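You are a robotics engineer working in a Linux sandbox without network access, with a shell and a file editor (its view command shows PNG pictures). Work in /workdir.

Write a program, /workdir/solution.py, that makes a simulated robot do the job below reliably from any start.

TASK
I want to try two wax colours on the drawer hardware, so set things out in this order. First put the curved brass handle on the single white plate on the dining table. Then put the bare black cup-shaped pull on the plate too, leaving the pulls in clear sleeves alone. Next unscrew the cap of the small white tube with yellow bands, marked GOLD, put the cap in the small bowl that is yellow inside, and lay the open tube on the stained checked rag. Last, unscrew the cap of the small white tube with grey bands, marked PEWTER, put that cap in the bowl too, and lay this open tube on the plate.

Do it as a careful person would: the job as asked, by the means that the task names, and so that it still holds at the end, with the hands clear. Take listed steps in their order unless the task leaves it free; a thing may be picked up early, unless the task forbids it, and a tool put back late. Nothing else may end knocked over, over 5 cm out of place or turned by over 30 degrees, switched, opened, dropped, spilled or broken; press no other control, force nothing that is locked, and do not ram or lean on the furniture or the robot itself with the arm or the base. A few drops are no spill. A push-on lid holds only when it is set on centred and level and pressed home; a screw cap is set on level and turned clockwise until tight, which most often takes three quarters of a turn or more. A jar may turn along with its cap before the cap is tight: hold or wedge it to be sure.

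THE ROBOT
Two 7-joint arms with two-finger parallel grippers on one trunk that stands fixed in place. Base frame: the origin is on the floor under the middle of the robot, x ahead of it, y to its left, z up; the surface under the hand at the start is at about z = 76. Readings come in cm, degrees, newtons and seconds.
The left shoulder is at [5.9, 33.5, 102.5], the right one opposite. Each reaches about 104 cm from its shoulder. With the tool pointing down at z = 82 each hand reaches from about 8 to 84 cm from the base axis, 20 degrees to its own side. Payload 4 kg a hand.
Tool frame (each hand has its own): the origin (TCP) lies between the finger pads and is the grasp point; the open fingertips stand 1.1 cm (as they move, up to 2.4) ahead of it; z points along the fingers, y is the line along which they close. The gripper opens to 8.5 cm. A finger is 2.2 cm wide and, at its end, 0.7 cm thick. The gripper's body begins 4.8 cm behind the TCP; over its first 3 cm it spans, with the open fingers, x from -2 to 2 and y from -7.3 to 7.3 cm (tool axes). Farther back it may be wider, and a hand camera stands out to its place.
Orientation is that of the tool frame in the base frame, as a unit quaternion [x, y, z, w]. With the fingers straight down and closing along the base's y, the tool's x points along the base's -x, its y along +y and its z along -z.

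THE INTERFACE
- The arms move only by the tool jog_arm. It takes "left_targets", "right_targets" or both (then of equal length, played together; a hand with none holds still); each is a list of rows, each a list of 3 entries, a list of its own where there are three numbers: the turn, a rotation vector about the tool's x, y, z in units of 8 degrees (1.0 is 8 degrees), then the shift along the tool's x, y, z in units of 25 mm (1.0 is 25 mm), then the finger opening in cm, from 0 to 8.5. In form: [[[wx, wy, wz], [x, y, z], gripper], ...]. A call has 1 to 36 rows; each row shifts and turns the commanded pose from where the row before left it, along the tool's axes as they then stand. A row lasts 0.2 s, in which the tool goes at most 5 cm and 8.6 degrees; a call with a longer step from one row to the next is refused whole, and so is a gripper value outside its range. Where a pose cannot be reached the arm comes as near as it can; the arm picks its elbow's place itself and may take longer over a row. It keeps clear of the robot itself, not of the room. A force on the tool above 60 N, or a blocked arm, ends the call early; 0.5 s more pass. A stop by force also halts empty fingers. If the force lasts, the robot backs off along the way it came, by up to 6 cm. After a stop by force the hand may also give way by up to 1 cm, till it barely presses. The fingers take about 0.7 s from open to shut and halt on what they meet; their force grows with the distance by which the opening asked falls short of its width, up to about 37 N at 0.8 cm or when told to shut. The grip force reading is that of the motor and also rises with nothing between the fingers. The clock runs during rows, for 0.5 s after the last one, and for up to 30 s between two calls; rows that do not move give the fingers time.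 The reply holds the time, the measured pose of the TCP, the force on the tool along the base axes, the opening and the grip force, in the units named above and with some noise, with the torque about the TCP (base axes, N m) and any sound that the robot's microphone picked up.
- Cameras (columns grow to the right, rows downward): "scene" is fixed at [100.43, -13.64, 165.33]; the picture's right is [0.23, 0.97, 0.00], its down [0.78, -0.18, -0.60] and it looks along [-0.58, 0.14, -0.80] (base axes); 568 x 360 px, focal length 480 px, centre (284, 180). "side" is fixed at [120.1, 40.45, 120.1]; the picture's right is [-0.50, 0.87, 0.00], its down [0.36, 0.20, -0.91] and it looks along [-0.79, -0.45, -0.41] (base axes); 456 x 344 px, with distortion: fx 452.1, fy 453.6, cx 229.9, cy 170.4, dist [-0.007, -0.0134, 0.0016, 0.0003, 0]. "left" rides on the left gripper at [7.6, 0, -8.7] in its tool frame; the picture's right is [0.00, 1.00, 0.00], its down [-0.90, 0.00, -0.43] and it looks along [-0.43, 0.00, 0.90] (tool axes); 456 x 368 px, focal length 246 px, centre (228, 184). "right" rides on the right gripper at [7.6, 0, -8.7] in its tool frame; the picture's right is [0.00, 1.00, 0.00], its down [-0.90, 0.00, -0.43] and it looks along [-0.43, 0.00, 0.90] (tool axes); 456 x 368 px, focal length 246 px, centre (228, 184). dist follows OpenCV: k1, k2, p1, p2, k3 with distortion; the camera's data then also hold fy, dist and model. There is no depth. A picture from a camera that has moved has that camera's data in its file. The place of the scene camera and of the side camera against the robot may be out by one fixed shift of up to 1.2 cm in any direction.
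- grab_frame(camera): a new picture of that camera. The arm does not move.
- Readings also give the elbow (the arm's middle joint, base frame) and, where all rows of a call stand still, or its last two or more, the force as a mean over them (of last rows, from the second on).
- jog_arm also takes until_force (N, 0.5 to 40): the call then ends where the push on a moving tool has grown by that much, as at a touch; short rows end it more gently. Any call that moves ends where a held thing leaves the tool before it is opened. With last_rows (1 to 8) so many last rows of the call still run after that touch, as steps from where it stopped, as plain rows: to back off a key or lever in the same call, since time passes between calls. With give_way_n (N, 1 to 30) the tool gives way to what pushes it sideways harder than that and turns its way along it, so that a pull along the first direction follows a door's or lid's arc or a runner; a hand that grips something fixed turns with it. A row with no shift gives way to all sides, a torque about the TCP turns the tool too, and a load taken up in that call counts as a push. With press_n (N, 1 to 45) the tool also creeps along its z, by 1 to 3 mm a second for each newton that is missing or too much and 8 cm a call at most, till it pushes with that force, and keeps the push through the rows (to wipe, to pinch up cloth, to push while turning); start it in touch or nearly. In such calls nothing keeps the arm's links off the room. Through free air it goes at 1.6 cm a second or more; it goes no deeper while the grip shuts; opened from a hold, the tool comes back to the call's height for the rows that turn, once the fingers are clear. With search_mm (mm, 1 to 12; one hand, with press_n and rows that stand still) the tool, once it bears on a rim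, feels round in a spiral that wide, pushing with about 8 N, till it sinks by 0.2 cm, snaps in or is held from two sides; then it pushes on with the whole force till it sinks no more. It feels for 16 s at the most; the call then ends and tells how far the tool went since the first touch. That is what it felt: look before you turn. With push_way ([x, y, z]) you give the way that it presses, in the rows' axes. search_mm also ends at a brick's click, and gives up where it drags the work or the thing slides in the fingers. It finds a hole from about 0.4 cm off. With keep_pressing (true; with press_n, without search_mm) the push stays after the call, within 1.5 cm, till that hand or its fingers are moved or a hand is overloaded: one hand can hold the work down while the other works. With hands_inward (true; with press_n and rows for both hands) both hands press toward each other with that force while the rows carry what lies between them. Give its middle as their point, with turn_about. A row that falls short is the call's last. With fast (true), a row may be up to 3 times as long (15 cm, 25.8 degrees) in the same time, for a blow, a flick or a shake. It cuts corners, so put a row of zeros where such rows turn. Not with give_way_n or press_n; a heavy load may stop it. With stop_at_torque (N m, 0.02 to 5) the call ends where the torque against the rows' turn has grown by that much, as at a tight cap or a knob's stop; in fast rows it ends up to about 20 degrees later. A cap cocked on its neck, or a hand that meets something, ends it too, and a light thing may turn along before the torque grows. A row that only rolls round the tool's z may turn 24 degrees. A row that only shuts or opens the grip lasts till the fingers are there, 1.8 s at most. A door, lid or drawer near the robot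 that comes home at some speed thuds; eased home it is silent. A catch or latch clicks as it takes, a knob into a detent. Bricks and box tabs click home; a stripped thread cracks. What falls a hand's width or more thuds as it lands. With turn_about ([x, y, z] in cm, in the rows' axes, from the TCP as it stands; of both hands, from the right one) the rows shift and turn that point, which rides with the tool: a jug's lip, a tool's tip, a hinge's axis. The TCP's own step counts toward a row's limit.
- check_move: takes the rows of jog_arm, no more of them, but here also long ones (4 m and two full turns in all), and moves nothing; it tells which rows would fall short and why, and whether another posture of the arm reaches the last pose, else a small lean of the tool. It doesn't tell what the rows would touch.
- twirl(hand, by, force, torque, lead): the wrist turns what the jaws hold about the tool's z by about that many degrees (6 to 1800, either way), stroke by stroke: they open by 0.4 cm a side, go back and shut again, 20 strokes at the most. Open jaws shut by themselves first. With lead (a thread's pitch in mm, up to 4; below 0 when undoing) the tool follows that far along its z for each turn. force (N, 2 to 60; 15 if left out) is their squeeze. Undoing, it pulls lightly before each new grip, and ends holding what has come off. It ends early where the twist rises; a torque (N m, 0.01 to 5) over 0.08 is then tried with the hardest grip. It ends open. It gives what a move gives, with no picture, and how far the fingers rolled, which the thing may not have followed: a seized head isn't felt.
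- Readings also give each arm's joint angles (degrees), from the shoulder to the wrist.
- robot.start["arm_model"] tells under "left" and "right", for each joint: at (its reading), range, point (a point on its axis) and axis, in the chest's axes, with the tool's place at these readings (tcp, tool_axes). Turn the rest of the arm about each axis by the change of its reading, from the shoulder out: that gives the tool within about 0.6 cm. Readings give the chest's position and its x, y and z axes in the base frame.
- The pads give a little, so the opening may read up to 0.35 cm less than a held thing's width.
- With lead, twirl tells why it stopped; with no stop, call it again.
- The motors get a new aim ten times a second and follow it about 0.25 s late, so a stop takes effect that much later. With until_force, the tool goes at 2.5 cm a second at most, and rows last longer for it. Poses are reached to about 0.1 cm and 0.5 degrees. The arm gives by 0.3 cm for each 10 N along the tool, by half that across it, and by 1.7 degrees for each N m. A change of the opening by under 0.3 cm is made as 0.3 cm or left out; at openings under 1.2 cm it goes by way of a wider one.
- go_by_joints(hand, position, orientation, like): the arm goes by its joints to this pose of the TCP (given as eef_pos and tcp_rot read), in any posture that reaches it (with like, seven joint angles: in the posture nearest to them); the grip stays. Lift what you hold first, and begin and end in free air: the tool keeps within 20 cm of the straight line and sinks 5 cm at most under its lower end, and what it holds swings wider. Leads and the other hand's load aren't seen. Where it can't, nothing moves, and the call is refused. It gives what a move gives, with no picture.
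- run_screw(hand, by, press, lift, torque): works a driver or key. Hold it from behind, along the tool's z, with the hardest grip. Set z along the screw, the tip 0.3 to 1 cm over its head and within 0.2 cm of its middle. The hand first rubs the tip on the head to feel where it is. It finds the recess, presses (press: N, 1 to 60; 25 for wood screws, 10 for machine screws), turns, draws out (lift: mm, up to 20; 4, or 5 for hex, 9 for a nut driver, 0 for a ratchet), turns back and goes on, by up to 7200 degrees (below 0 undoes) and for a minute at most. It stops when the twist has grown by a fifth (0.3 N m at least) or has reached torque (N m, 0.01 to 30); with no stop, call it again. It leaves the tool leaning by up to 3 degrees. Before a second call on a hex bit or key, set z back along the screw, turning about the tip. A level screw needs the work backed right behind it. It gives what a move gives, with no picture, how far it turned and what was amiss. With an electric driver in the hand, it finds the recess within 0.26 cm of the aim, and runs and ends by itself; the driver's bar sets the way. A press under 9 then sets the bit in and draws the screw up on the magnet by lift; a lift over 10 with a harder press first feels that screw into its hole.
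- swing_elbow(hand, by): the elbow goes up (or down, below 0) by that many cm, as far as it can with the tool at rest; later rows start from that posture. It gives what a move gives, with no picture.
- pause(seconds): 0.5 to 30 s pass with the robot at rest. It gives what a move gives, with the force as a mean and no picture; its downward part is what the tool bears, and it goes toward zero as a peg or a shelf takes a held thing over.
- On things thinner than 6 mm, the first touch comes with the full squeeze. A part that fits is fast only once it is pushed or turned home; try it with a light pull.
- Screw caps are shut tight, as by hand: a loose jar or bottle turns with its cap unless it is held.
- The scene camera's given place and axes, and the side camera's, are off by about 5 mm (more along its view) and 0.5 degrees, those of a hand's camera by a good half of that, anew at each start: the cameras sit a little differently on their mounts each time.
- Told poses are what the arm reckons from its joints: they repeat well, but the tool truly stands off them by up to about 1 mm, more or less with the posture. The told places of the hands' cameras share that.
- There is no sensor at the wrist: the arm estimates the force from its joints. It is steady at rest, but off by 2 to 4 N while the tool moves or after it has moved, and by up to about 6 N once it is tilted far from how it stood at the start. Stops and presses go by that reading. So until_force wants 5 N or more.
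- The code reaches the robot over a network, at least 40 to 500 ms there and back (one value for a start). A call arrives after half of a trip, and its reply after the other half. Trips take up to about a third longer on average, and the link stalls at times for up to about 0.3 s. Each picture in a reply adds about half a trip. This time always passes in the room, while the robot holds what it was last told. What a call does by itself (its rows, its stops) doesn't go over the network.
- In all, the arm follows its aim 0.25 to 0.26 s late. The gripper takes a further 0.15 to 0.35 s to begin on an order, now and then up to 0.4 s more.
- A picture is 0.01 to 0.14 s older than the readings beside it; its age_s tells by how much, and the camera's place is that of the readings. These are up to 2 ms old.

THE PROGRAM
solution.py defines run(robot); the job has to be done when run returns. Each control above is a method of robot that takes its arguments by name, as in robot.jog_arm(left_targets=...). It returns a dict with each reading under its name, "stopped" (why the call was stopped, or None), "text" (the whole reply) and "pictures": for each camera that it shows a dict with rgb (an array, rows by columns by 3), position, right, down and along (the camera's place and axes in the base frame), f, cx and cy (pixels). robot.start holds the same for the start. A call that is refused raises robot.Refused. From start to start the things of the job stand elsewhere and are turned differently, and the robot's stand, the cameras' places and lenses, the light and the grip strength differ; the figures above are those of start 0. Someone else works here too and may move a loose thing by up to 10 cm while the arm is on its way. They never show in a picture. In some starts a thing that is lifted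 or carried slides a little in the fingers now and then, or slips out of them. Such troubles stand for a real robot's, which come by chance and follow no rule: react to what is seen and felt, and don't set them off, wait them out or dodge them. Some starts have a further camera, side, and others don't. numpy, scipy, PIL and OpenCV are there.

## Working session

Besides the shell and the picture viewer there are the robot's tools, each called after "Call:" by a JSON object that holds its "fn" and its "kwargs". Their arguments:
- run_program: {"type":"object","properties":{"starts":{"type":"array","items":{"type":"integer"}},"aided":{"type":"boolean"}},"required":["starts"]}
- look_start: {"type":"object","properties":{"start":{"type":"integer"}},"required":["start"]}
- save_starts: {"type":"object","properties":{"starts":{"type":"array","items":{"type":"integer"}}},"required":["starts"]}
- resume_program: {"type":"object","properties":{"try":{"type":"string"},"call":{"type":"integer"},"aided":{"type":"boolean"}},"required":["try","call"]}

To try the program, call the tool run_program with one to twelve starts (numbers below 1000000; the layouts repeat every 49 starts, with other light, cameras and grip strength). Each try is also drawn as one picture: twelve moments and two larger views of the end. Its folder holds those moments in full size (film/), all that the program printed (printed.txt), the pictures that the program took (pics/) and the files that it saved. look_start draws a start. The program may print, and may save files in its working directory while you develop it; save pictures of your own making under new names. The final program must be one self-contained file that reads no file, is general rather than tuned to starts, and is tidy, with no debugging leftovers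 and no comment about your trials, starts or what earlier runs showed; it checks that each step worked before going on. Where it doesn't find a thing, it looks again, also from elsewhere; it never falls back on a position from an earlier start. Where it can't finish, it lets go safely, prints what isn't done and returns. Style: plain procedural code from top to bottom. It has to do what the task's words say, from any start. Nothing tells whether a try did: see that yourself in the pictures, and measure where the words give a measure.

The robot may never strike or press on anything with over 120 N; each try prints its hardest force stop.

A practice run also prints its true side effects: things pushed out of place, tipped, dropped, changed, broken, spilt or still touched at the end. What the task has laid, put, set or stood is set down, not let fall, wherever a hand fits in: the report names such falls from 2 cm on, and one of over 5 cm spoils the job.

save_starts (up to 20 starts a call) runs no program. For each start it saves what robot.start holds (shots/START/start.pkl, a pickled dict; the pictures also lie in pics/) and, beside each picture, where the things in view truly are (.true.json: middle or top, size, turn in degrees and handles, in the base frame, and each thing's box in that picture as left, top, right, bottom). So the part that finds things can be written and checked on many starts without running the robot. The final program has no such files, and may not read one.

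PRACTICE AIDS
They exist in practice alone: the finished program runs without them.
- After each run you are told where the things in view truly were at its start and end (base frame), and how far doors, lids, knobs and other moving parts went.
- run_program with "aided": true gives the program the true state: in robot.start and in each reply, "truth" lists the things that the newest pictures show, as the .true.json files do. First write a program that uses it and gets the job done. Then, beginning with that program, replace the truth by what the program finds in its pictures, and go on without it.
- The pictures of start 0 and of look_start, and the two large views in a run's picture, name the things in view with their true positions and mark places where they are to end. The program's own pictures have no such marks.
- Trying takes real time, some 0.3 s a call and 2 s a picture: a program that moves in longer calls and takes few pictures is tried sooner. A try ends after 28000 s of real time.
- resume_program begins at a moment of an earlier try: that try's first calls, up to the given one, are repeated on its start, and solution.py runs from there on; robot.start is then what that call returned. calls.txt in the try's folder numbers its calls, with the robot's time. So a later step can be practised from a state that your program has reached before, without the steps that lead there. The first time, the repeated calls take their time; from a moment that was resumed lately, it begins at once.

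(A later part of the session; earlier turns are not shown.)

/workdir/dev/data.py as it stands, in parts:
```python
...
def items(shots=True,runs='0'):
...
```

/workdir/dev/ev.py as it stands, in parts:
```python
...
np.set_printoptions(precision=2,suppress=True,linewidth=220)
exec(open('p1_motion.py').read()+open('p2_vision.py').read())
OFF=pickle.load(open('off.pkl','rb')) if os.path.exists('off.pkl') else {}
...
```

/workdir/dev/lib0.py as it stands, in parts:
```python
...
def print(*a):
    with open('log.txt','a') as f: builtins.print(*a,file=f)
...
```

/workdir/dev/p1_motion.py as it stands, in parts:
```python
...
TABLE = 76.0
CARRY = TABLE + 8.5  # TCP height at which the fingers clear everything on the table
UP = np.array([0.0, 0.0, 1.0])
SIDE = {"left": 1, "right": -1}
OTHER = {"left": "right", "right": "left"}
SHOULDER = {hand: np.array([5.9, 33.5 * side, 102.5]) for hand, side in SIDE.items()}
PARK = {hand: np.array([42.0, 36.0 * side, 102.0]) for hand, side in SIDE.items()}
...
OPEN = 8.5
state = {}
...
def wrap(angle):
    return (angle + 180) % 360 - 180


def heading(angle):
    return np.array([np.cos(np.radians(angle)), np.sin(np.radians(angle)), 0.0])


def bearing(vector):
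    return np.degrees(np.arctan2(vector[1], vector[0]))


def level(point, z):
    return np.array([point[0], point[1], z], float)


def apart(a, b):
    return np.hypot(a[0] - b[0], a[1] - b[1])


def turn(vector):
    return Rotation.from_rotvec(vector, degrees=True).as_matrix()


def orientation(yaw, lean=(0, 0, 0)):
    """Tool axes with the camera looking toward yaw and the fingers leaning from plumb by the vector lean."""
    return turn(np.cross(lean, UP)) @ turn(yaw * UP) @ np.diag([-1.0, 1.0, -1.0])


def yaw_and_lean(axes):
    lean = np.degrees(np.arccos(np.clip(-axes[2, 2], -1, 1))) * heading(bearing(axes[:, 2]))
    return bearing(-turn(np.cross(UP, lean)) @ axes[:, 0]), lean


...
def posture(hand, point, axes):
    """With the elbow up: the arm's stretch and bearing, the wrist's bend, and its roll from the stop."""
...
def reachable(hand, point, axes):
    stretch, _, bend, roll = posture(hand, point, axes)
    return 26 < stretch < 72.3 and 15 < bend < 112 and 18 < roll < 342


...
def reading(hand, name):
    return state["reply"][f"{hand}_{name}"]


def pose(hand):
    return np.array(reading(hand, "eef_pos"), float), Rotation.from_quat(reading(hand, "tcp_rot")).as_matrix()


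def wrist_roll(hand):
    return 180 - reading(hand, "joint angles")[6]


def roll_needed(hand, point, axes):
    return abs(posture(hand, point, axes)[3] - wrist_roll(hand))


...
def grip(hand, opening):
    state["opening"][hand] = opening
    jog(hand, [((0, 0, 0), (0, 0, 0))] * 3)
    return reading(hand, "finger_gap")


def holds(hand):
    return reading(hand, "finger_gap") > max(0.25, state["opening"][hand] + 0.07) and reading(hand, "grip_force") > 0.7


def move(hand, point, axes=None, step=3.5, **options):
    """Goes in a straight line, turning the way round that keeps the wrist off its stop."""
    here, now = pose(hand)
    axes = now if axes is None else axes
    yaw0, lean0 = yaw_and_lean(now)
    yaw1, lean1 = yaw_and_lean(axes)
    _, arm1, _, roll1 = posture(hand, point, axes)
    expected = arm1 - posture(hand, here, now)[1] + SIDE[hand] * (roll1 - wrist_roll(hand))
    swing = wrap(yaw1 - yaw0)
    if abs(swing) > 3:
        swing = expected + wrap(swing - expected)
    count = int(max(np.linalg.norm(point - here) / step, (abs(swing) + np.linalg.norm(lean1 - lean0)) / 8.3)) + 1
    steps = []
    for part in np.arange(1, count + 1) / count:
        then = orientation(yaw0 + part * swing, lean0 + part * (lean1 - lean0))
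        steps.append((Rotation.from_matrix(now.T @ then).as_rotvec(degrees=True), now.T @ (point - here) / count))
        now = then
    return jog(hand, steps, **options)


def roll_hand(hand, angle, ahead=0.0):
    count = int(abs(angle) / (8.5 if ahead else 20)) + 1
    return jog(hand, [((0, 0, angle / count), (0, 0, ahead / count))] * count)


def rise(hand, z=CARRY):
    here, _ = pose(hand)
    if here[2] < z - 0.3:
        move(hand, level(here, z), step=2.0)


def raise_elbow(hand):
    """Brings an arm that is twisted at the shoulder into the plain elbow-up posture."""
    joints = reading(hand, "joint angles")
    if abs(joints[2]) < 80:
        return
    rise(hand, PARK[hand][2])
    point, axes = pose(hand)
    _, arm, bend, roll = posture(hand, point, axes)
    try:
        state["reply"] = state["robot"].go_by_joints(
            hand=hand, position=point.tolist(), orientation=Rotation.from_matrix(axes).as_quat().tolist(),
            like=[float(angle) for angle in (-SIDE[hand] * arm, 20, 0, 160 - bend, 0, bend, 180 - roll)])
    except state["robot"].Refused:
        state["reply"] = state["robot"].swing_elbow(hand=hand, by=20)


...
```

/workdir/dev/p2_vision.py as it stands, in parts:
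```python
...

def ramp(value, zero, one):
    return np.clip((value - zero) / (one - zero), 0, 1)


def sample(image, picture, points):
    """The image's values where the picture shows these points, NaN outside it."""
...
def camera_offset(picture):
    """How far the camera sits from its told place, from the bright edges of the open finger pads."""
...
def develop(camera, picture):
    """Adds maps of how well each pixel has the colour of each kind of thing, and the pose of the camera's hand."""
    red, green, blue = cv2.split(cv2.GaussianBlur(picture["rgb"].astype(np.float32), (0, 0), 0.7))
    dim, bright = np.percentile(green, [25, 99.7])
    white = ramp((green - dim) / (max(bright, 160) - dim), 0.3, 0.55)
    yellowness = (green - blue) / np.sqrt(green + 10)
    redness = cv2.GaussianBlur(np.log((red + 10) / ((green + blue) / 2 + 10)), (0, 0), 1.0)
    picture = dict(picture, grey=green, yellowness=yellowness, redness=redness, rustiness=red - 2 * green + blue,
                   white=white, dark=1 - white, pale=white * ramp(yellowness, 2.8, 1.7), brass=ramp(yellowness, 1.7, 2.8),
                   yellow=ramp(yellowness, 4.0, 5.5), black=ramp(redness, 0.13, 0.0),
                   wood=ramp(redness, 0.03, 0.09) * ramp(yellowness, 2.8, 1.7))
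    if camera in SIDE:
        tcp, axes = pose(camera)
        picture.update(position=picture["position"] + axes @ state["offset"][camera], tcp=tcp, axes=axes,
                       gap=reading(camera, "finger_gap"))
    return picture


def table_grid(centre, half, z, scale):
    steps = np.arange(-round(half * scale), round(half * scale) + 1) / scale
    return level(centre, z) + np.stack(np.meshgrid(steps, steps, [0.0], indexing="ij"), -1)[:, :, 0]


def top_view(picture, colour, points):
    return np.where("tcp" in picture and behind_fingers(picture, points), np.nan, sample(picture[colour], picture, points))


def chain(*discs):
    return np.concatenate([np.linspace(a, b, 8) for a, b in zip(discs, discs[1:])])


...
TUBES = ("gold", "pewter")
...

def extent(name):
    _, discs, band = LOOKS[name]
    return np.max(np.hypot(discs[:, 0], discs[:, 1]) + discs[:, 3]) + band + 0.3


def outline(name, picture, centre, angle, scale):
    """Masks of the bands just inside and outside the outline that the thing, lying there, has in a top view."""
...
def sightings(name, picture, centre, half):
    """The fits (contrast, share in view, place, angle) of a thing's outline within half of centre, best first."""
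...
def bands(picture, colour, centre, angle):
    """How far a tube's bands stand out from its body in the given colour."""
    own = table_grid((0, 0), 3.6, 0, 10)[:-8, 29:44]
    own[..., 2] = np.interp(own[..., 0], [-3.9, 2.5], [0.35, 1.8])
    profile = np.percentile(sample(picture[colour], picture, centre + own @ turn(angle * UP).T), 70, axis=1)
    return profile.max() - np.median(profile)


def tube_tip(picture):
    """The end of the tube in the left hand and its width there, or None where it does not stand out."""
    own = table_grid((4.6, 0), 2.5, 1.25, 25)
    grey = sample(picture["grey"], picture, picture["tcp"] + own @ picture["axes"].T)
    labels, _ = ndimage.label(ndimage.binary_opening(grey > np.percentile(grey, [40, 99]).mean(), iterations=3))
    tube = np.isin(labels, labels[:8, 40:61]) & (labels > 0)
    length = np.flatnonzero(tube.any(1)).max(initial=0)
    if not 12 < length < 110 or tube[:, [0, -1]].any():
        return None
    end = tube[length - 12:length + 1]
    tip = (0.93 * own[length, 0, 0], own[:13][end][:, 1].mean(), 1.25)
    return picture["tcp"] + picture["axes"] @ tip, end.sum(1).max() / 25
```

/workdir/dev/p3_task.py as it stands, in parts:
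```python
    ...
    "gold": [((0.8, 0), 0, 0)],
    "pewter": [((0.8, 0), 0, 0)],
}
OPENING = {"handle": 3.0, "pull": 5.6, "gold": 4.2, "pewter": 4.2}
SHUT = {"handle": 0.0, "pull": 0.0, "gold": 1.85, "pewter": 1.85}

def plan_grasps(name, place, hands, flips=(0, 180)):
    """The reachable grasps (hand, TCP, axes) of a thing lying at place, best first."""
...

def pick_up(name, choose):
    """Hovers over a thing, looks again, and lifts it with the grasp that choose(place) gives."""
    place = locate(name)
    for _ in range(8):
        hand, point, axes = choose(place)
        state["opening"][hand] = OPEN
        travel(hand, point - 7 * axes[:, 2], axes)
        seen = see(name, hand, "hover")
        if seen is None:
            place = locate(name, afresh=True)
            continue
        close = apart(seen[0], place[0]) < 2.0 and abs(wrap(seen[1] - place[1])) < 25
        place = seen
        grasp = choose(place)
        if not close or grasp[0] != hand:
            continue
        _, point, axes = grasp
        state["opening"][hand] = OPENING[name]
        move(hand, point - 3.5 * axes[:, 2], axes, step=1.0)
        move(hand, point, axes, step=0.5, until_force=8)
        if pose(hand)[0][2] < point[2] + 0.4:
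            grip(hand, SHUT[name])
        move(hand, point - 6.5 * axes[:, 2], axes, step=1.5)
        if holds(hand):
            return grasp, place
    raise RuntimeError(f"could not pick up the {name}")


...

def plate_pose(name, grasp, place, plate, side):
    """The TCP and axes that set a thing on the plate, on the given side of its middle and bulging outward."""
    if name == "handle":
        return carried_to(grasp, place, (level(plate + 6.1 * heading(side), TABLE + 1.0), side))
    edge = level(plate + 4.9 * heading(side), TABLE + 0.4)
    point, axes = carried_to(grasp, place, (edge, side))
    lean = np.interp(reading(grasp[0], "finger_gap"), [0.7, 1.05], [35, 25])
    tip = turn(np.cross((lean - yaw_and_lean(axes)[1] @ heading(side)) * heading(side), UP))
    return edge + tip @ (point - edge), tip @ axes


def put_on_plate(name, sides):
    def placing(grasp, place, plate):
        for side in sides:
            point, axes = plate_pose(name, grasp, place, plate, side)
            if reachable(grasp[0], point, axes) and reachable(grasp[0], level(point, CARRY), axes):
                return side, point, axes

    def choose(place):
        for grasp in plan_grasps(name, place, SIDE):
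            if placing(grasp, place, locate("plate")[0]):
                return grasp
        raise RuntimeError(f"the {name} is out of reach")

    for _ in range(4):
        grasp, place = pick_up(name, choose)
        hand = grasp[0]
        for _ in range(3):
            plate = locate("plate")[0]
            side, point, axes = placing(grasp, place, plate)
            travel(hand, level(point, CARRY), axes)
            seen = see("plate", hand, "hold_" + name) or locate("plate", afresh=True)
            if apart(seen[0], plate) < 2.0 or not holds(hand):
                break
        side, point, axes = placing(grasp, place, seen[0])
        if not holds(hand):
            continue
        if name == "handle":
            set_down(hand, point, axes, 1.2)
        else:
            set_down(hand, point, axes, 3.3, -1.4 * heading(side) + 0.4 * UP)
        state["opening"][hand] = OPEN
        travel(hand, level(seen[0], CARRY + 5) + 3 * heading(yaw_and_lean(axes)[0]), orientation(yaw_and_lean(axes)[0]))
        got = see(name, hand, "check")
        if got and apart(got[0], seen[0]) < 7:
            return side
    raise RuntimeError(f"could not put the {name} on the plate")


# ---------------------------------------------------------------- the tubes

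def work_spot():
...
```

```bash
cd /workdir/dev; cp p3_task.py p3_task_aided_old.py; cp p1_motion.py p1_old.py; python3 - <<'EOF'
s=open('p1_motion.py').read()
s=s.replace('''        now = then
    return jog(hand, steps, **options)
''','''        now = then
    stopped = jog(hand, steps, **options)
    if stopped and "left the tool" in stopped:
        return move(hand, point, axes, step, **options)
    return stopped
''')
a=s.index('def raise_elbow')
s=s[:a]+'''def go_elbow_up(hand, point, axes):
    _, arm, bend, roll = posture(hand, point, axes)
    try:
        state["reply"] = state["robot"].go_by_joints(
            hand=hand, position=point.tolist(), orientation=Rotation.from_matrix(axes).as_quat().tolist(),
            like=[float(angle) for angle in (-SIDE[hand] * arm, 20, 0, 160 - bend, 0, bend, 180 - roll)])
    except state["robot"].Refused:
        state["reply"] = state["robot"].swing_elbow(hand=hand, by=20)


def untwist(hand):
    """Brings an arm that is twisted at the shoulder into the plain elbow-up posture."""
    if abs(reading(hand, "joint angles")[2]) >= 80:
        rise(hand, PARK[hand][2])
        go_elbow_up(hand, *pose(hand))


def park(hand, y=0.0):
    """Sends the hand to its own side, at least as far as y. With a load it stays low and goes no farther."""
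    point = PARK[hand].copy()
    point[1:] = (y, CARRY) if holds(hand) else (SIDE[hand] * max(SIDE[hand] * y, abs(point[1])), point[2])
    rise(hand)
    move(hand, point, orientation(bearing(point - SHOULDER[hand]) + SIDE[hand] * np.clip(wrist_roll(hand), 40, 320)))


def travel(hand, point, axes):
    """Goes through free air, first sending the other hand out of the way."""
    if SIDE[hand] * (point[1] - pose(OTHER[hand])[0][1]) < 26:
        park(OTHER[hand], point[1] - SIDE[hand] * 32)
    rise(hand)
    for attempt in range(3):
        if attempt:
            rise(hand, CARRY + 7)
            go_elbow_up(hand, level(point, max(point[2], CARRY + 7)), axes)
        move(hand, point, axes)
        here, now = pose(hand)
        if np.linalg.norm(here - point) < 1.0 and np.trace(now.T @ axes) > 2.99:
            return
    raise RuntimeError(f"the {hand} hand cannot get to {np.round(point)}")


def stance(hand, spot, yaws, offsets):
    """The most upright axes, facing one of yaws, with which the hand can have spot at each offset in its tool frame."""
    outward = heading(bearing(spot - SHOULDER[hand]))
    for lean in sorted(range(-24, 45, 4), key=abs):
        options = [orientation(yaw, lean * outward) for yaw in yaws]
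        options = [axes for axes in options if all(reachable(hand, spot - axes @ offset, axes) for offset in offsets)]
        if options:
            return min(options, key=lambda axes: roll_needed(hand, spot - axes @ offsets[0], axes))
    raise RuntimeError(f"the {hand} hand cannot reach {np.round(spot)}")
'''
open('p1_motion.py','w').write(s)

s=open('p2_vision.py').read()
a=s.index('    picture = dict(picture, grey=green'); b=s.index('    if camera in SIDE:')
s=s[:a]+'''    brass = ramp(yellowness, 1.7, 2.8)
    picture = dict(picture, grey=green, yellowness=yellowness, redness=redness, white=white, brass=brass,
                   pale=white * (1 - brass), dark=(1 - white) * (1 - brass), yellow=ramp(yellowness, 4.0, 5.5),
                   black=ramp(redness, 0.13, 0.0), wood=ramp(redness, 0.03, 0.09) * (1 - brass),
                   orange=white * np.maximum(red - 2 * green + blue, 0))
'''+s[b:]
a=s.index('def tube_tip')
s=s[:a]+'''def genuine(name, picture, centre, angle):
    """Tells a thing from others that have a like outline."""
    middle = table_grid(centre, 1.0, TABLE + 1.2, 4)
    if name in TUBES:
        is_gold = bands(picture, "yellowness", centre, angle) > 1.3
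        return is_gold == (name == "gold") and bands(picture, "orange", centre, angle) < 12
    if name == "pull":
        return np.median(sample(picture["grey"], picture, middle)) < 145
    if name == "rag":
        return np.median(sample(picture["redness"], picture, middle)) > -0.25 and apart(centre, locate("plate")[0]) > 11
    if name == "cap":
        return 1.3 < area(picture, "white", centre, 2.2, 0.8) < 4.0
    return True


def see(name, picture, near, half=12):
    """Returns and remembers the place and angle at which the picture shows the thing, or None."""
    fits = sightings(name, picture, near, half)
    if name == "pull":  # on the plate only its darkness sets it off
        fits += sightings(name, dict(picture, black=picture["dark"]), near, half)
    least_contrast, least_shown = ENOUGH[name]
    for contrast, shown, centre, angle in fits:
        if contrast > least_contrast and shown > least_shown and genuine(name, picture, centre, angle):
            state["places"][name] = centre, angle
            return centre, angle


def area(picture, colour, centre, radius, height):
    """How many square cm of a colour lie within radius of centre."""
    points = table_grid(centre, radius, TABLE + height, 10)
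    return np.nansum(top_view(picture, colour, points[apart(points.T, centre).T < radius])) / 100


def changed_area(before, after, centre):
    points = table_grid(centre, 3.5, TABLE + 1.0, 10)
    change = np.log((top_view(after, "grey", points) + 10) / (top_view(before, "grey", points) + 10))
    return np.sum(np.abs(change - np.nanmedian(change)) > 0.08) / 100


def clear_spot(picture, colour, centre, half, yaw):
    """The TCP place near centre where a held tube and the fingers have most room on ground of this colour."""
    points = table_grid(centre, half + 6, TABLE + 0.5, 5)
    free = ndimage.gaussian_filter(np.nan_to_num(top_view(picture, colour, points)), 1.0) > 0.5
    room = ndimage.distance_transform_edt(np.pad(free, 1))[1:-1, 1:-1] / 5
    margins = [ndimage.shift(room, 5 * (turn(yaw * UP) @ (x, y, 0))[:2], order=1) - radius for x, y, radius in FOOTPRINT]
    merit = np.minimum(np.min(margins, 0), 0.2 * half) - 0.1 * apart(points.T, centre).T
    return level(points[np.unravel_index(np.argmax(merit), merit.shape)], TABLE)


def tube_tip(picture):
    """The end of the tube in the left hand, and its width there. Where it does not stand out: as it was grasped."""
    own = table_grid((4.6, 0), 2.5, 1.25, 25)
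    grey = sample(picture["grey"], picture, picture["tcp"] + own @ picture["axes"].T)
    labels, _ = ndimage.label(ndimage.binary_opening(grey > np.percentile(grey, [40, 99]).mean(), iterations=3))
    tube = np.isin(labels, labels[:8, 40:61]) & (labels > 0)
    length = np.flatnonzero(tube.any(1)).max(initial=0)
    tip, width = (3.65, 0, 1.25), 1.5
    if 12 < length < 110 and not tube[:, [0, -1]].any():
        end = tube[length - 12:length + 1]
        tip, width = (0.91 * own[length, 0, 0], own[:13][end][:, 1].mean(), 1.25), end.sum(1).max() / 25
    return picture["tcp"] + picture["axes"] @ tip, width


def photo(camera):
    return develop(camera, state["robot"].grab_frame(camera=camera)["pictures"][camera])


def look_at(hand, spot, height, yaws):
    """Takes a picture that shows spot clear of the fingers, with the TCP about height above it."""
    offset = np.array([6.1 - 0.17 * height, 0, height])
    axes = stance(hand, spot, yaws, [offset])
    if not holds(hand):
        state["opening"][hand] = OPEN
    travel(hand, spot - axes @ offset, axes)
    return photo(hand)


def search(name):
    """Looks where the thing was last seen, where the scene camera hints at it, and then all over the table."""
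    spots = [state["places"].pop(name)[0]] if name in state["places"] else []
    spots += [fit[2] for fit in sightings(name, photo("scene"), MIDDLE, 55)[:2]] + SWEEP
    for height, yaws in ((26, (0, 20, -20, 180)), (20, (90, -90))):
        for spot in spots:
            spot = np.clip(level(spot, TABLE), (28, -58, 0), (88, 28, TABLE))
            hand = max(SIDE, key=lambda hand: SIDE[hand] * spot[1] - 40 * holds(hand))
            place = see(name, look_at(hand, spot, height, yaws), spot, 30)
            if place:
                return place
    raise RuntimeError(f"the {name} is nowhere to be seen")


def locate(name):
    for picture in state["first_pictures"]:
        if name not in state["places"]:
            see(name, picture, picture["tcp"], 35)
    return state["places"].get(name) or search(name)
'''
# constants to the head of the section
a=s.index('def chain'); b=s.index('def extent')
block=s[a:b]; s=s[:a]+s[b:]
block=block.rstrip()+'''
# The contrast along its outline, and the share of that in view, from which a thing counts as seen.
ENOUGH = {"handle": (0.4, 0.85), "pull": (0.55, 0.85), "gold": (0.52, 0.85), "pewter": (0.52, 0.85),
          "plate": (0.35, 0.4), "bowl": (0.5, 0.35), "cap": (0.55, 0.95), "rag": (0.45, 0.4)}
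FOOTPRINT = [(-3.2, 0, 1.2), (-1.4, 0, 1.2), (0, 1.1, 1.1), (0, -1.1, 1.1), (2.6, 0, 0.9)]  # held tube and fingers
MIDDLE = np.array([48.0, -9.0, TABLE])  # both hands reach here with ease
SWEEP = [(x, y) for y in (-24, 14) for x in (34, 48, 62, 76, 88)] + [(36, -52), (52, -52)]


'''
s=s.replace('def ramp(',block+'def ramp(',1)
open('p2_vision.py','w').write(s)

s=open('p3_task.py').read()
s=s.replace('''    "pewter": [((0.8, 0), 0, 0)],
''','''    "pewter": [((0.8, 0), 0, 0)],
    "cap": [((0, 0), 0, 0), ((0, 0), 90, 0)],
''').replace('"pewter": 4.2}','"pewter": 4.2, "cap": 3.6}').replace('"pewter": 1.85}','"pewter": 1.85, "cap": 0.0}')
a=s.index('def pick_up'); b=s.index('def plate_pose'); c=s.index('def put_on_plate')
s=s[:a]+'''def pick_up(name, usable):
    """Hovers over a thing, looks again, and lifts it with the first grasp of usable(place). Returns that and the place."""
    place, misses = locate(name), 0
    for _ in range(10):
        if not usable(place):
            raise RuntimeError(f"the {name} is out of reach")
        hand, point, axes = usable(place)[0]
        state["opening"][hand] = OPEN
        travel(hand, point - 7 * axes[:, 2], axes)
        seen = see(name, photo(hand), place[0])
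        lined_up = seen and apart(seen[0], place[0]) < 2.0 and abs(wrap(seen[1] - place[1])) < 25
        place = seen or search(name)
        grasps = [grasp for grasp in usable(place) if grasp[0] == hand and grasp[2][:, 0] @ axes[:, 0] > 0.8]
        if not lined_up or not grasps:
            continue
        _, point, axes = grasps[0]
        state["opening"][hand] = OPENING[name]
        move(hand, point - 3.5 * axes[:, 2], axes, step=1.0)
        if move(hand, point, axes, step=0.5, until_force=8):
            move(hand, pose(hand)[0] + 0.2 * UP)
        if pose(hand)[0][2] < point[2] + 0.6 + 0.4 * misses:
            grip(hand, SHUT[name])
        move(hand, point - 6.5 * axes[:, 2], axes, step=1.5)
        if holds(hand):
            return grasps[0], place
        misses += 1
    raise RuntimeError(f"could not pick up the {name}")


def carry_to(hand, name, yaws):
    """Carries a load over the plate, bowl or rag, following it if it has been moved. Returns the picture from there."""
    for _ in range(4):
        centre = locate(name)[0]
        picture = look_at(hand, centre, 11, yaws())
        if not see(name, picture, centre):
            search(name)
        elif apart(locate(name)[0], centre) < 2.0:
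            return picture
    raise RuntimeError(f"could not get over the {name}")


def set_down(hand, point, axes, wider=1.2, slide=(0, 0, 0)):
    """Lowers the held thing till it touches or is at point, lets go and rises. Returns whether it was still held."""
    travel(hand, level(point, CARRY), axes)
    touched = move(hand, point + 3.0 * UP, axes, step=0.5, until_force=10)
    held = holds(hand)
    if held:
        if touched or move(hand, point, axes, step=0.3, until_force=5):
            move(hand, pose(hand)[0] + 0.12 * UP)
        opening = reading(hand, "finger_gap") + wider
        if np.any(slide):
            move(hand, pose(hand)[0] + slide, step=0.2, opening=opening)
        grip(hand, opening)
        move(hand, pose(hand)[0] - 3 * axes[:, 2], step=1.0)
    rise(hand)
    return held


def put_aside(hand, yaws):
    """Sets what the hand holds on bare table, where both hands reach it. Returns the spot."""
    picture = look_at(hand, MIDDLE, 11, yaws)
    yaw = yaw_and_lean(picture["axes"])[0]
    spot = clear_spot(picture, "wood", MIDDLE, 7, yaw)
    axes = stance(hand, spot, [yaw], [(0, 0, 2.45), (0, 0, 8.5)])
    set_down(hand, spot - 2.45 * axes[:, 2], axes, 1.5)
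    return spot


def let_go():
    """Parts the hands if they are together, and sets down whatever they hold."""
    if np.linalg.norm(pose("left")[0] - pose("right")[0]) < 8:
        hand = "right" if holds("left") else "left"
        grip(hand, 4.0)
        move(hand, pose(hand)[0] - 8 * pose(hand)[1][:, 2], step=1.5)
    for hand in SIDE:
        if holds(hand):
            put_aside(hand, (200, 170, 230))


# ---------------------------------------------------------------- the handle and the pull

'''+s[b:c]+'''def put_on_plate(name, sides):
    """Sets the thing on the plate, on the first of sides that the hand can reach. Returns that side."""
    def placing(grasp, place):
        for side in sides:
            point, axes = plate_pose(name, grasp, place, locate("plate")[0], side)
            if reachable(grasp[0], point, axes) and reachable(grasp[0], level(point, CARRY), axes):
                return side, point, axes

    def usable(place):
        return list(itertools.islice((grasp for grasp in plan_grasps(name, place, SIDE) if placing(grasp, place)), 40))

    colour, size = {"handle": ("brass", 12), "pull": ("dark", 14)}[name]
    locate("plate")
    for _ in range(5):
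        grasp, place = pick_up(name, usable)
        hand, plan = grasp[0], placing(grasp, place)
        yaw = yaw_and_lean((plan or grasp)[2])[0]
        yaws = (yaw, yaw + 25, yaw - 25)
        carry_to(hand, "plate", lambda: yaws)
        plan = placing(grasp, place)
        if not plan:
            state["places"][name] = put_aside(hand, yaws), place[1]
            search(name)
            continue
        side, point, axes = plan
        release = (1.2,) if name == "handle" else (3.3, -1.4 * heading(side) + 0.4 * UP)
        if set_down(hand, point, axes, *release):
            picture = look_at(hand, locate("plate")[0], 17, yaws)
            plate = see("plate", picture, locate("plate")[0]) or locate("plate")
            if area(picture, colour, plate[0], 8.0, 1.9) > size:
                return side
        search(name)
    raise RuntimeError(f"could not put the {name} on the plate")


# ---------------------------------------------------------------- the tubes

HOLDING = orientation(80, -33 * heading(80))  # the left hand, holding a tube out with its cap raised
TURNING = orientation(-100, 50 * heading(80)) @ turn([0, 0, 90])  # the right hand, in line with that tube
OUT = -TURNING[:, 2]
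STROKE = 230


def take_tube(name):
    """Takes a tube in the left hand, cap toward the camera. If it lies too far off, the right hand fetches it first."""
    def usable(place):
        upright = [grasp for grasp in plan_grasps(name, place, ["left"], [180]) if grasp[2][2, 2] < -0.997]
        return upright + plan_grasps(name, place, ["right"])

    for _ in range(4):
        (hand, _, axes), place = pick_up(name, usable)
        if hand == "left":
            return
        skew = yaw_and_lean(axes)[0] - place[1]
        spot = put_aside(hand, [skew + angle for angle in (20, -10, 50)])
        state["places"][name] = spot, yaw_and_lean(pose(hand)[1])[0] - skew
    raise RuntimeError(f"could not bring the {name} tube into reach")


def work_spot(name):
    """A place for the two hands to meet, over bare table."""
    radii = {"plate": 8.5, "bowl": 8.0, "rag": 10.0, "gold": 3.0, "pewter": 3.0}
    things = [(locate(other)[0], radius) for other, radius in radii.items() if other != name]
    spots = [level(MIDDLE + (x, y, 0), CARRY) for x in range(-4, 7, 2) for y in range(-7, 10, 2)]
    return max(spots, key=lambda spot: min(8.0, *(apart(spot, c) - r for c, r in things)) - apart(spot, MIDDLE) / 10)


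def hold_lightly():
    """Regrips the tube with a force too small to press wax out of it."""
    width = reading("left", "finger_gap")
    opening = width - 0.22
    for attempt in range(5):
        grip("left", width + 0.5)
        gap = grip("left", max(opening, 0))
        force = reading("left", "grip_force")
        if force < 3.8:
            opening = min(opening - 0.04, gap - 0.2)
        elif force > 8.5 and attempt < 2:
            opening += 0.04
        else:
            return


def grip_cap():
    """Shuts the right hand on the cap, feeling by the width whether it is too deep or short of it."""
    for _ in range(4):
        gap = grip("right", 0)
        if 1.3 < gap < 1.62:
            return True
        if not holds("left"):
            break
        grip("right", 3.6)
        roll_hand("right", 0, 0.5 if gap < 1.3 else -0.35)
    return False


def turn_flat():
    """While the right hand has the cap, turns the tube by a quarter, so that the left pads bear on its flat faces."""
    grip("left", 4.0)
    roll_hand("right", 90)
    move("left", pose("right")[0] - 5.45 * OUT - 1.0 * HOLDING[:, 2], HOLDING, step=1.0)
    grip("left", 0)
    return holds("left")


def draw_cap():
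    """Pulls gently at the cap. Returns whether cap and tube have parted; if not, the left hand has the tube as before."""
    start = pose("right")[0]
    move("right", start + 2.0 * OUT, step=0.2, until_force=7)
    if holds("left") and (pose("right")[0] - start) @ OUT > 1.0:
        move("right", start + 2.0 * OUT + 2.0 * heading(-100))
        if tube_tip(photo("left"))[1] < 1.25 or holds("right"):
            return True
    for hand in SIDE:
        if not holds(hand):
            grip(hand, 4.0)
    move("right", start, step=0.5, until_force=8)
    grip("left", 0)
    return not holds("left")


def unscrew(name):
    """Works the cap off the tube in the left hand, stroke by stroke. Returns whether it came off."""
    travel("left", work_spot(name) + 3 * heading(80), HOLDING)
    if not holds("left"):
        return False
    tip, width = tube_tip(photo("left"))
    state["places"]["cap"] = level(tip, TABLE), 0
    if width < 1.25 and state["strokes"][name] >= 2:
        return True
    state["opening"]["right"] = 4.0
    move("right", tip + 14 * OUT, TURNING)
    move("right", tip + 4.0 * OUT, TURNING)
    move("right", tip + 1.35 * OUT, TURNING, step=0.5, until_force=8)
    if not (grip_cap() and turn_flat()):
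        return False
    for back in (90,) + (STROKE,) * 6:
        grip("right", 3.0)
        roll_hand("right", back)
        if not grip_cap():
            return False
        state["strokes"][name] += 1
        nearly_off = state["strokes"][name] >= 3
        if nearly_off:
            hold_lightly()
        roll_hand("right", -STROKE, -0.12)
        if nearly_off and draw_cap():
            return True
        if not holds("left"):
            return False
    raise RuntimeError(f"the cap of the {name} tube does not come off")


def open_tube(name):
    work_spot(name)
    for _ in range(5):
        take_tube(name)
        if unscrew(name):
            move("left", pose("left")[0] + 6 * heading(80))
            return
        let_go()
        search(name)
    raise RuntimeError(f"could not open the {name} tube")


def put_cap_in_bowl(count):
    """Sets the cap beside those in the bowl, which is then to hold count caps."""
    for _ in range(4):
        yaws = [bearing(locate("bowl")[0] - SHOULDER["right"]) - 120]
        if holds("right"):
            carry_to("right", "bowl", lambda: yaws)
            spot = locate("bowl")[0] + 2.6 * (1.5 - count) * heading(yaws[0])
            axes = stance("right", spot, yaws, [(0, 0, 2.9), (0, 0, 8.5)])
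            set_down("right", spot - 2.9 * axes[:, 2], axes, 0.9)
        picture = look_at("right", locate("bowl")[0], 13, yaws)
        bowl = see("bowl", picture, locate("bowl")[0]) or locate("bowl")
        if area(picture, "pale", bowl[0], 3.2, 1.6) > 1.7 * count - 0.8:
            return
        search("cap")
        pick_up("cap", lambda place: plan_grasps("cap", place, ["right"]))
    raise RuntimeError("could not put the cap in the bowl")


def lay_tube(name, where, direction):
    """Lays the open tube on the rag or the plate, along direction()."""
    for _ in range(4):
        if not holds("left"):
            search(name)
            take_tube(name)
        before = carry_to("left", where, lambda: (direction(), direction() + 180))
        yaw, spot = yaw_and_lean(before["axes"])[0], locate(where)[0]
        if where == "plate":
            spot = clear_spot(before, "pale", spot - 0.5 * heading(yaw), 3, yaw)
        depth = {"plate": 3.05, "rag": 3.2}[where]
        axes = stance("left", spot, [yaw], [(0, 0, depth), (0, 0, 8.5)]) @ turn([0, -7, 0])
        if set_down("left", spot + depth * UP, axes):
            after = look_at("left", locate(where)[0], 11, [yaw])
            if changed_area(before, after, spot) > 2.0:
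                state["places"][name] = spot, yaw + 180
                return
    raise RuntimeError(f"could not lay the {name} tube on the {where}")


# ---------------------------------------------------------------- the job

def run(robot):
    state.update(robot=robot, reply=robot.start, places={}, strokes={name: 0 for name in TUBES},
                 opening={hand: OPEN for hand in SIDE}, offset={hand: np.zeros(3) for hand in SIDE})
    to_do = ["handle on the plate", "pull on the plate", "GOLD cap in the bowl", "open GOLD tube on the rag",
             "PEWTER cap in the bowl", "open PEWTER tube on the plate"]
    try:
        for hand in SIDE:
            state["offset"][hand] = camera_offset(develop(hand, robot.start["pictures"][hand]))
        state["first_pictures"] = [develop(hand, robot.start["pictures"][hand]) for hand in SIDE]
        for hand in SIDE:
            untwist(hand)

        side = put_on_plate("handle", sorted(range(-180, 180, 10), key=abs))
        to_do.pop(0)
        put_on_plate("pull", [side + 180 + angle for angle in (0, 8, -8, 16, -16)])
        to_do.pop(0)

        open_tube("gold")
        put_cap_in_bowl(1)
        to_do.pop(0)
        lay_tube("gold", "rag", lambda: locate("rag")[1])
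        to_do.pop(0)

        open_tube("pewter")
        put_cap_in_bowl(2)
        to_do.pop(0)
        lay_tube("pewter", "plate", lambda: side + 90)
        to_do.pop(0)
    except (RuntimeError, robot.Refused) as trouble:
        print(f"Stopped: {trouble}. Not done: {', '.join(to_do)}.")
    try:
        let_go()
        for hand in SIDE:
            park(hand)
    except (RuntimeError, robot.Refused) as trouble:
        print(f"The hands are not clear: {trouble}.")
'''
open('p3_task.py','w').write(s)
EOF
cat > dev_log.py <<'EOF'


# ---------------------------------------------------------------- DEV
import pickle, builtins, time as _time, sys as _sys
np.set_printoptions(precision=2,suppress=True,linewidth=200)
def log(*a):
    with open('log.txt','a') as f: builtins.print(*a,file=f)
def truths(n): return [t for t in state['reply'].get('truth',[]) if t['name']==n]
NAMES=dict(handle='curved brass handle',pull='cup pull',gold='gold wax tube',pewter='pewter wax tube',plate='tea plate',bowl='small bowl',rag='checked rag',cap='tube cap')
def _tag():
    f=_sys._getframe(2); n=[]
    while f and f.f_code.co_name!='run':
        if f.f_code.co_name not in('photo','look_at','wrapped','<listcomp>','locate'): n.append(f.f_code.co_name.replace('_','')+('-'+f.f_locals['name'] if isinstance(f.f_locals.get('name'),str) else ''))
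        f=f.f_back
    return n[0] if n else 'start'
_develop=develop
def develop(cam,pic):
    n=state['n']=state.get('n',0)+1; tag=_tag()
    if n>2 or tag!='start':
        pickle.dump(dict(pic=pic,cam=cam,reply={k:v for k,v in state['reply'].items() if k not in('pictures','text')}),open(f'p{n:02d}_{tag}_{cam}.pkl','wb')); log('PIC',n,tag,cam)
    return _develop(cam,pic)
def _wrap(name,fmt):
    f=globals()[name]
    def wrapped(*a,**k):
        r=f(*a,**k); log(name.upper(),*fmt(a,r)); return r
    globals()[name]=wrapped
_wrap('sightings',lambda a,r:[a[0],*['%.2f/%.2f@%.1f,%.1f,%d'%(s[0],s[1],s[2][0],s[2][1],s[3]) for s in r[:3]]])
_wrap('see',lambda a,r:[a[0],r and (r[0][:2],int(r[1])),'true',*[(t['centre'],t.get('yaw'),t.get('tilt')) for t in truths(NAMES[a[0]])]])
_wrap('area',lambda a,r:[a[1],round(r,1)])
_wrap('bands',lambda a,r:[a[1],round(r,1)])
_wrap('changed_area',lambda a,r:[round(r,1)])
_wrap('clear_spot',lambda a,r:[a[1],r-a[2]])
_wrap('camera_offset',lambda a,r:[r])
_wrap('tube_tip',lambda a,r:[(r[0]-a[0]['tcp'])@a[0]['axes'],r[1]])
for _n in('search','unscrew','draw_cap','grip_cap','put_aside','set_down','go_elbow_up'): _wrap(_n,lambda a,r:[*a[:1],r])
_jog=jog
def jog(hand,steps,**stops):
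    r=_jog(hand,steps,**stops)
    log('  %5.1f'%state['reply']['clock'],hand[0],len(steps),np.round(pose(hand)[0],2),round(yaw_and_lean(pose(hand)[1])[0]),np.round(yaw_and_lean(pose(hand)[1])[1][:2]),'g',round(state['opening'][hand],2),reading(hand,'finger_gap'),reading(hand,'grip_force'),'F',reading(hand,'ft_force'),'q',np.round(reading(hand,'joint angles')[4:]),'e',round(reading(hand,'elbow')[2]),('STOP '+r[:90]) if r else '',*[l for l in state['reply']['text'].split('\n') if 'sound' in l.lower() or 'out of reach' in l.lower()])
    return r
EOF
cat p1_motion.py p2_vision.py p3_task.py dev_log.py > ../solution.py; cd ..; python3 -c "
import solution as s, numpy as np
print(s.orientation(30,7*s.heading(30)), s.orientation(30)@s.turn([0,-7,0]))"; wc -l solution.py; grep -h "left the tool" runs/018*/log.txt | sed 's/F \[.*STOP//' | cut -c1-150
```

```text
[[-0.86 -0.5   0.11]
 [-0.5   0.87  0.06]
 [-0.12 -0.   -0.99]] [[-0.86 -0.5   0.11]
 [-0.5   0.87  0.06]
 [-0.12  0.   -0.99]]
887 solution.py
  199.8 l 5 [ 47.25 -18.44  84.73] -160 [ 0. -0.] g 1.85 1.85 0.0  stopped in row 5 (left hand): the held thing left the tool; the commanded pose is n
   44.7 l 3 [60.63 29.26 78.52] 179 [0. 0.] g 0.0 1.12 23.7  stopped in row 3 (left hand): the held thing left the tool; the commanded pose is now the
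```

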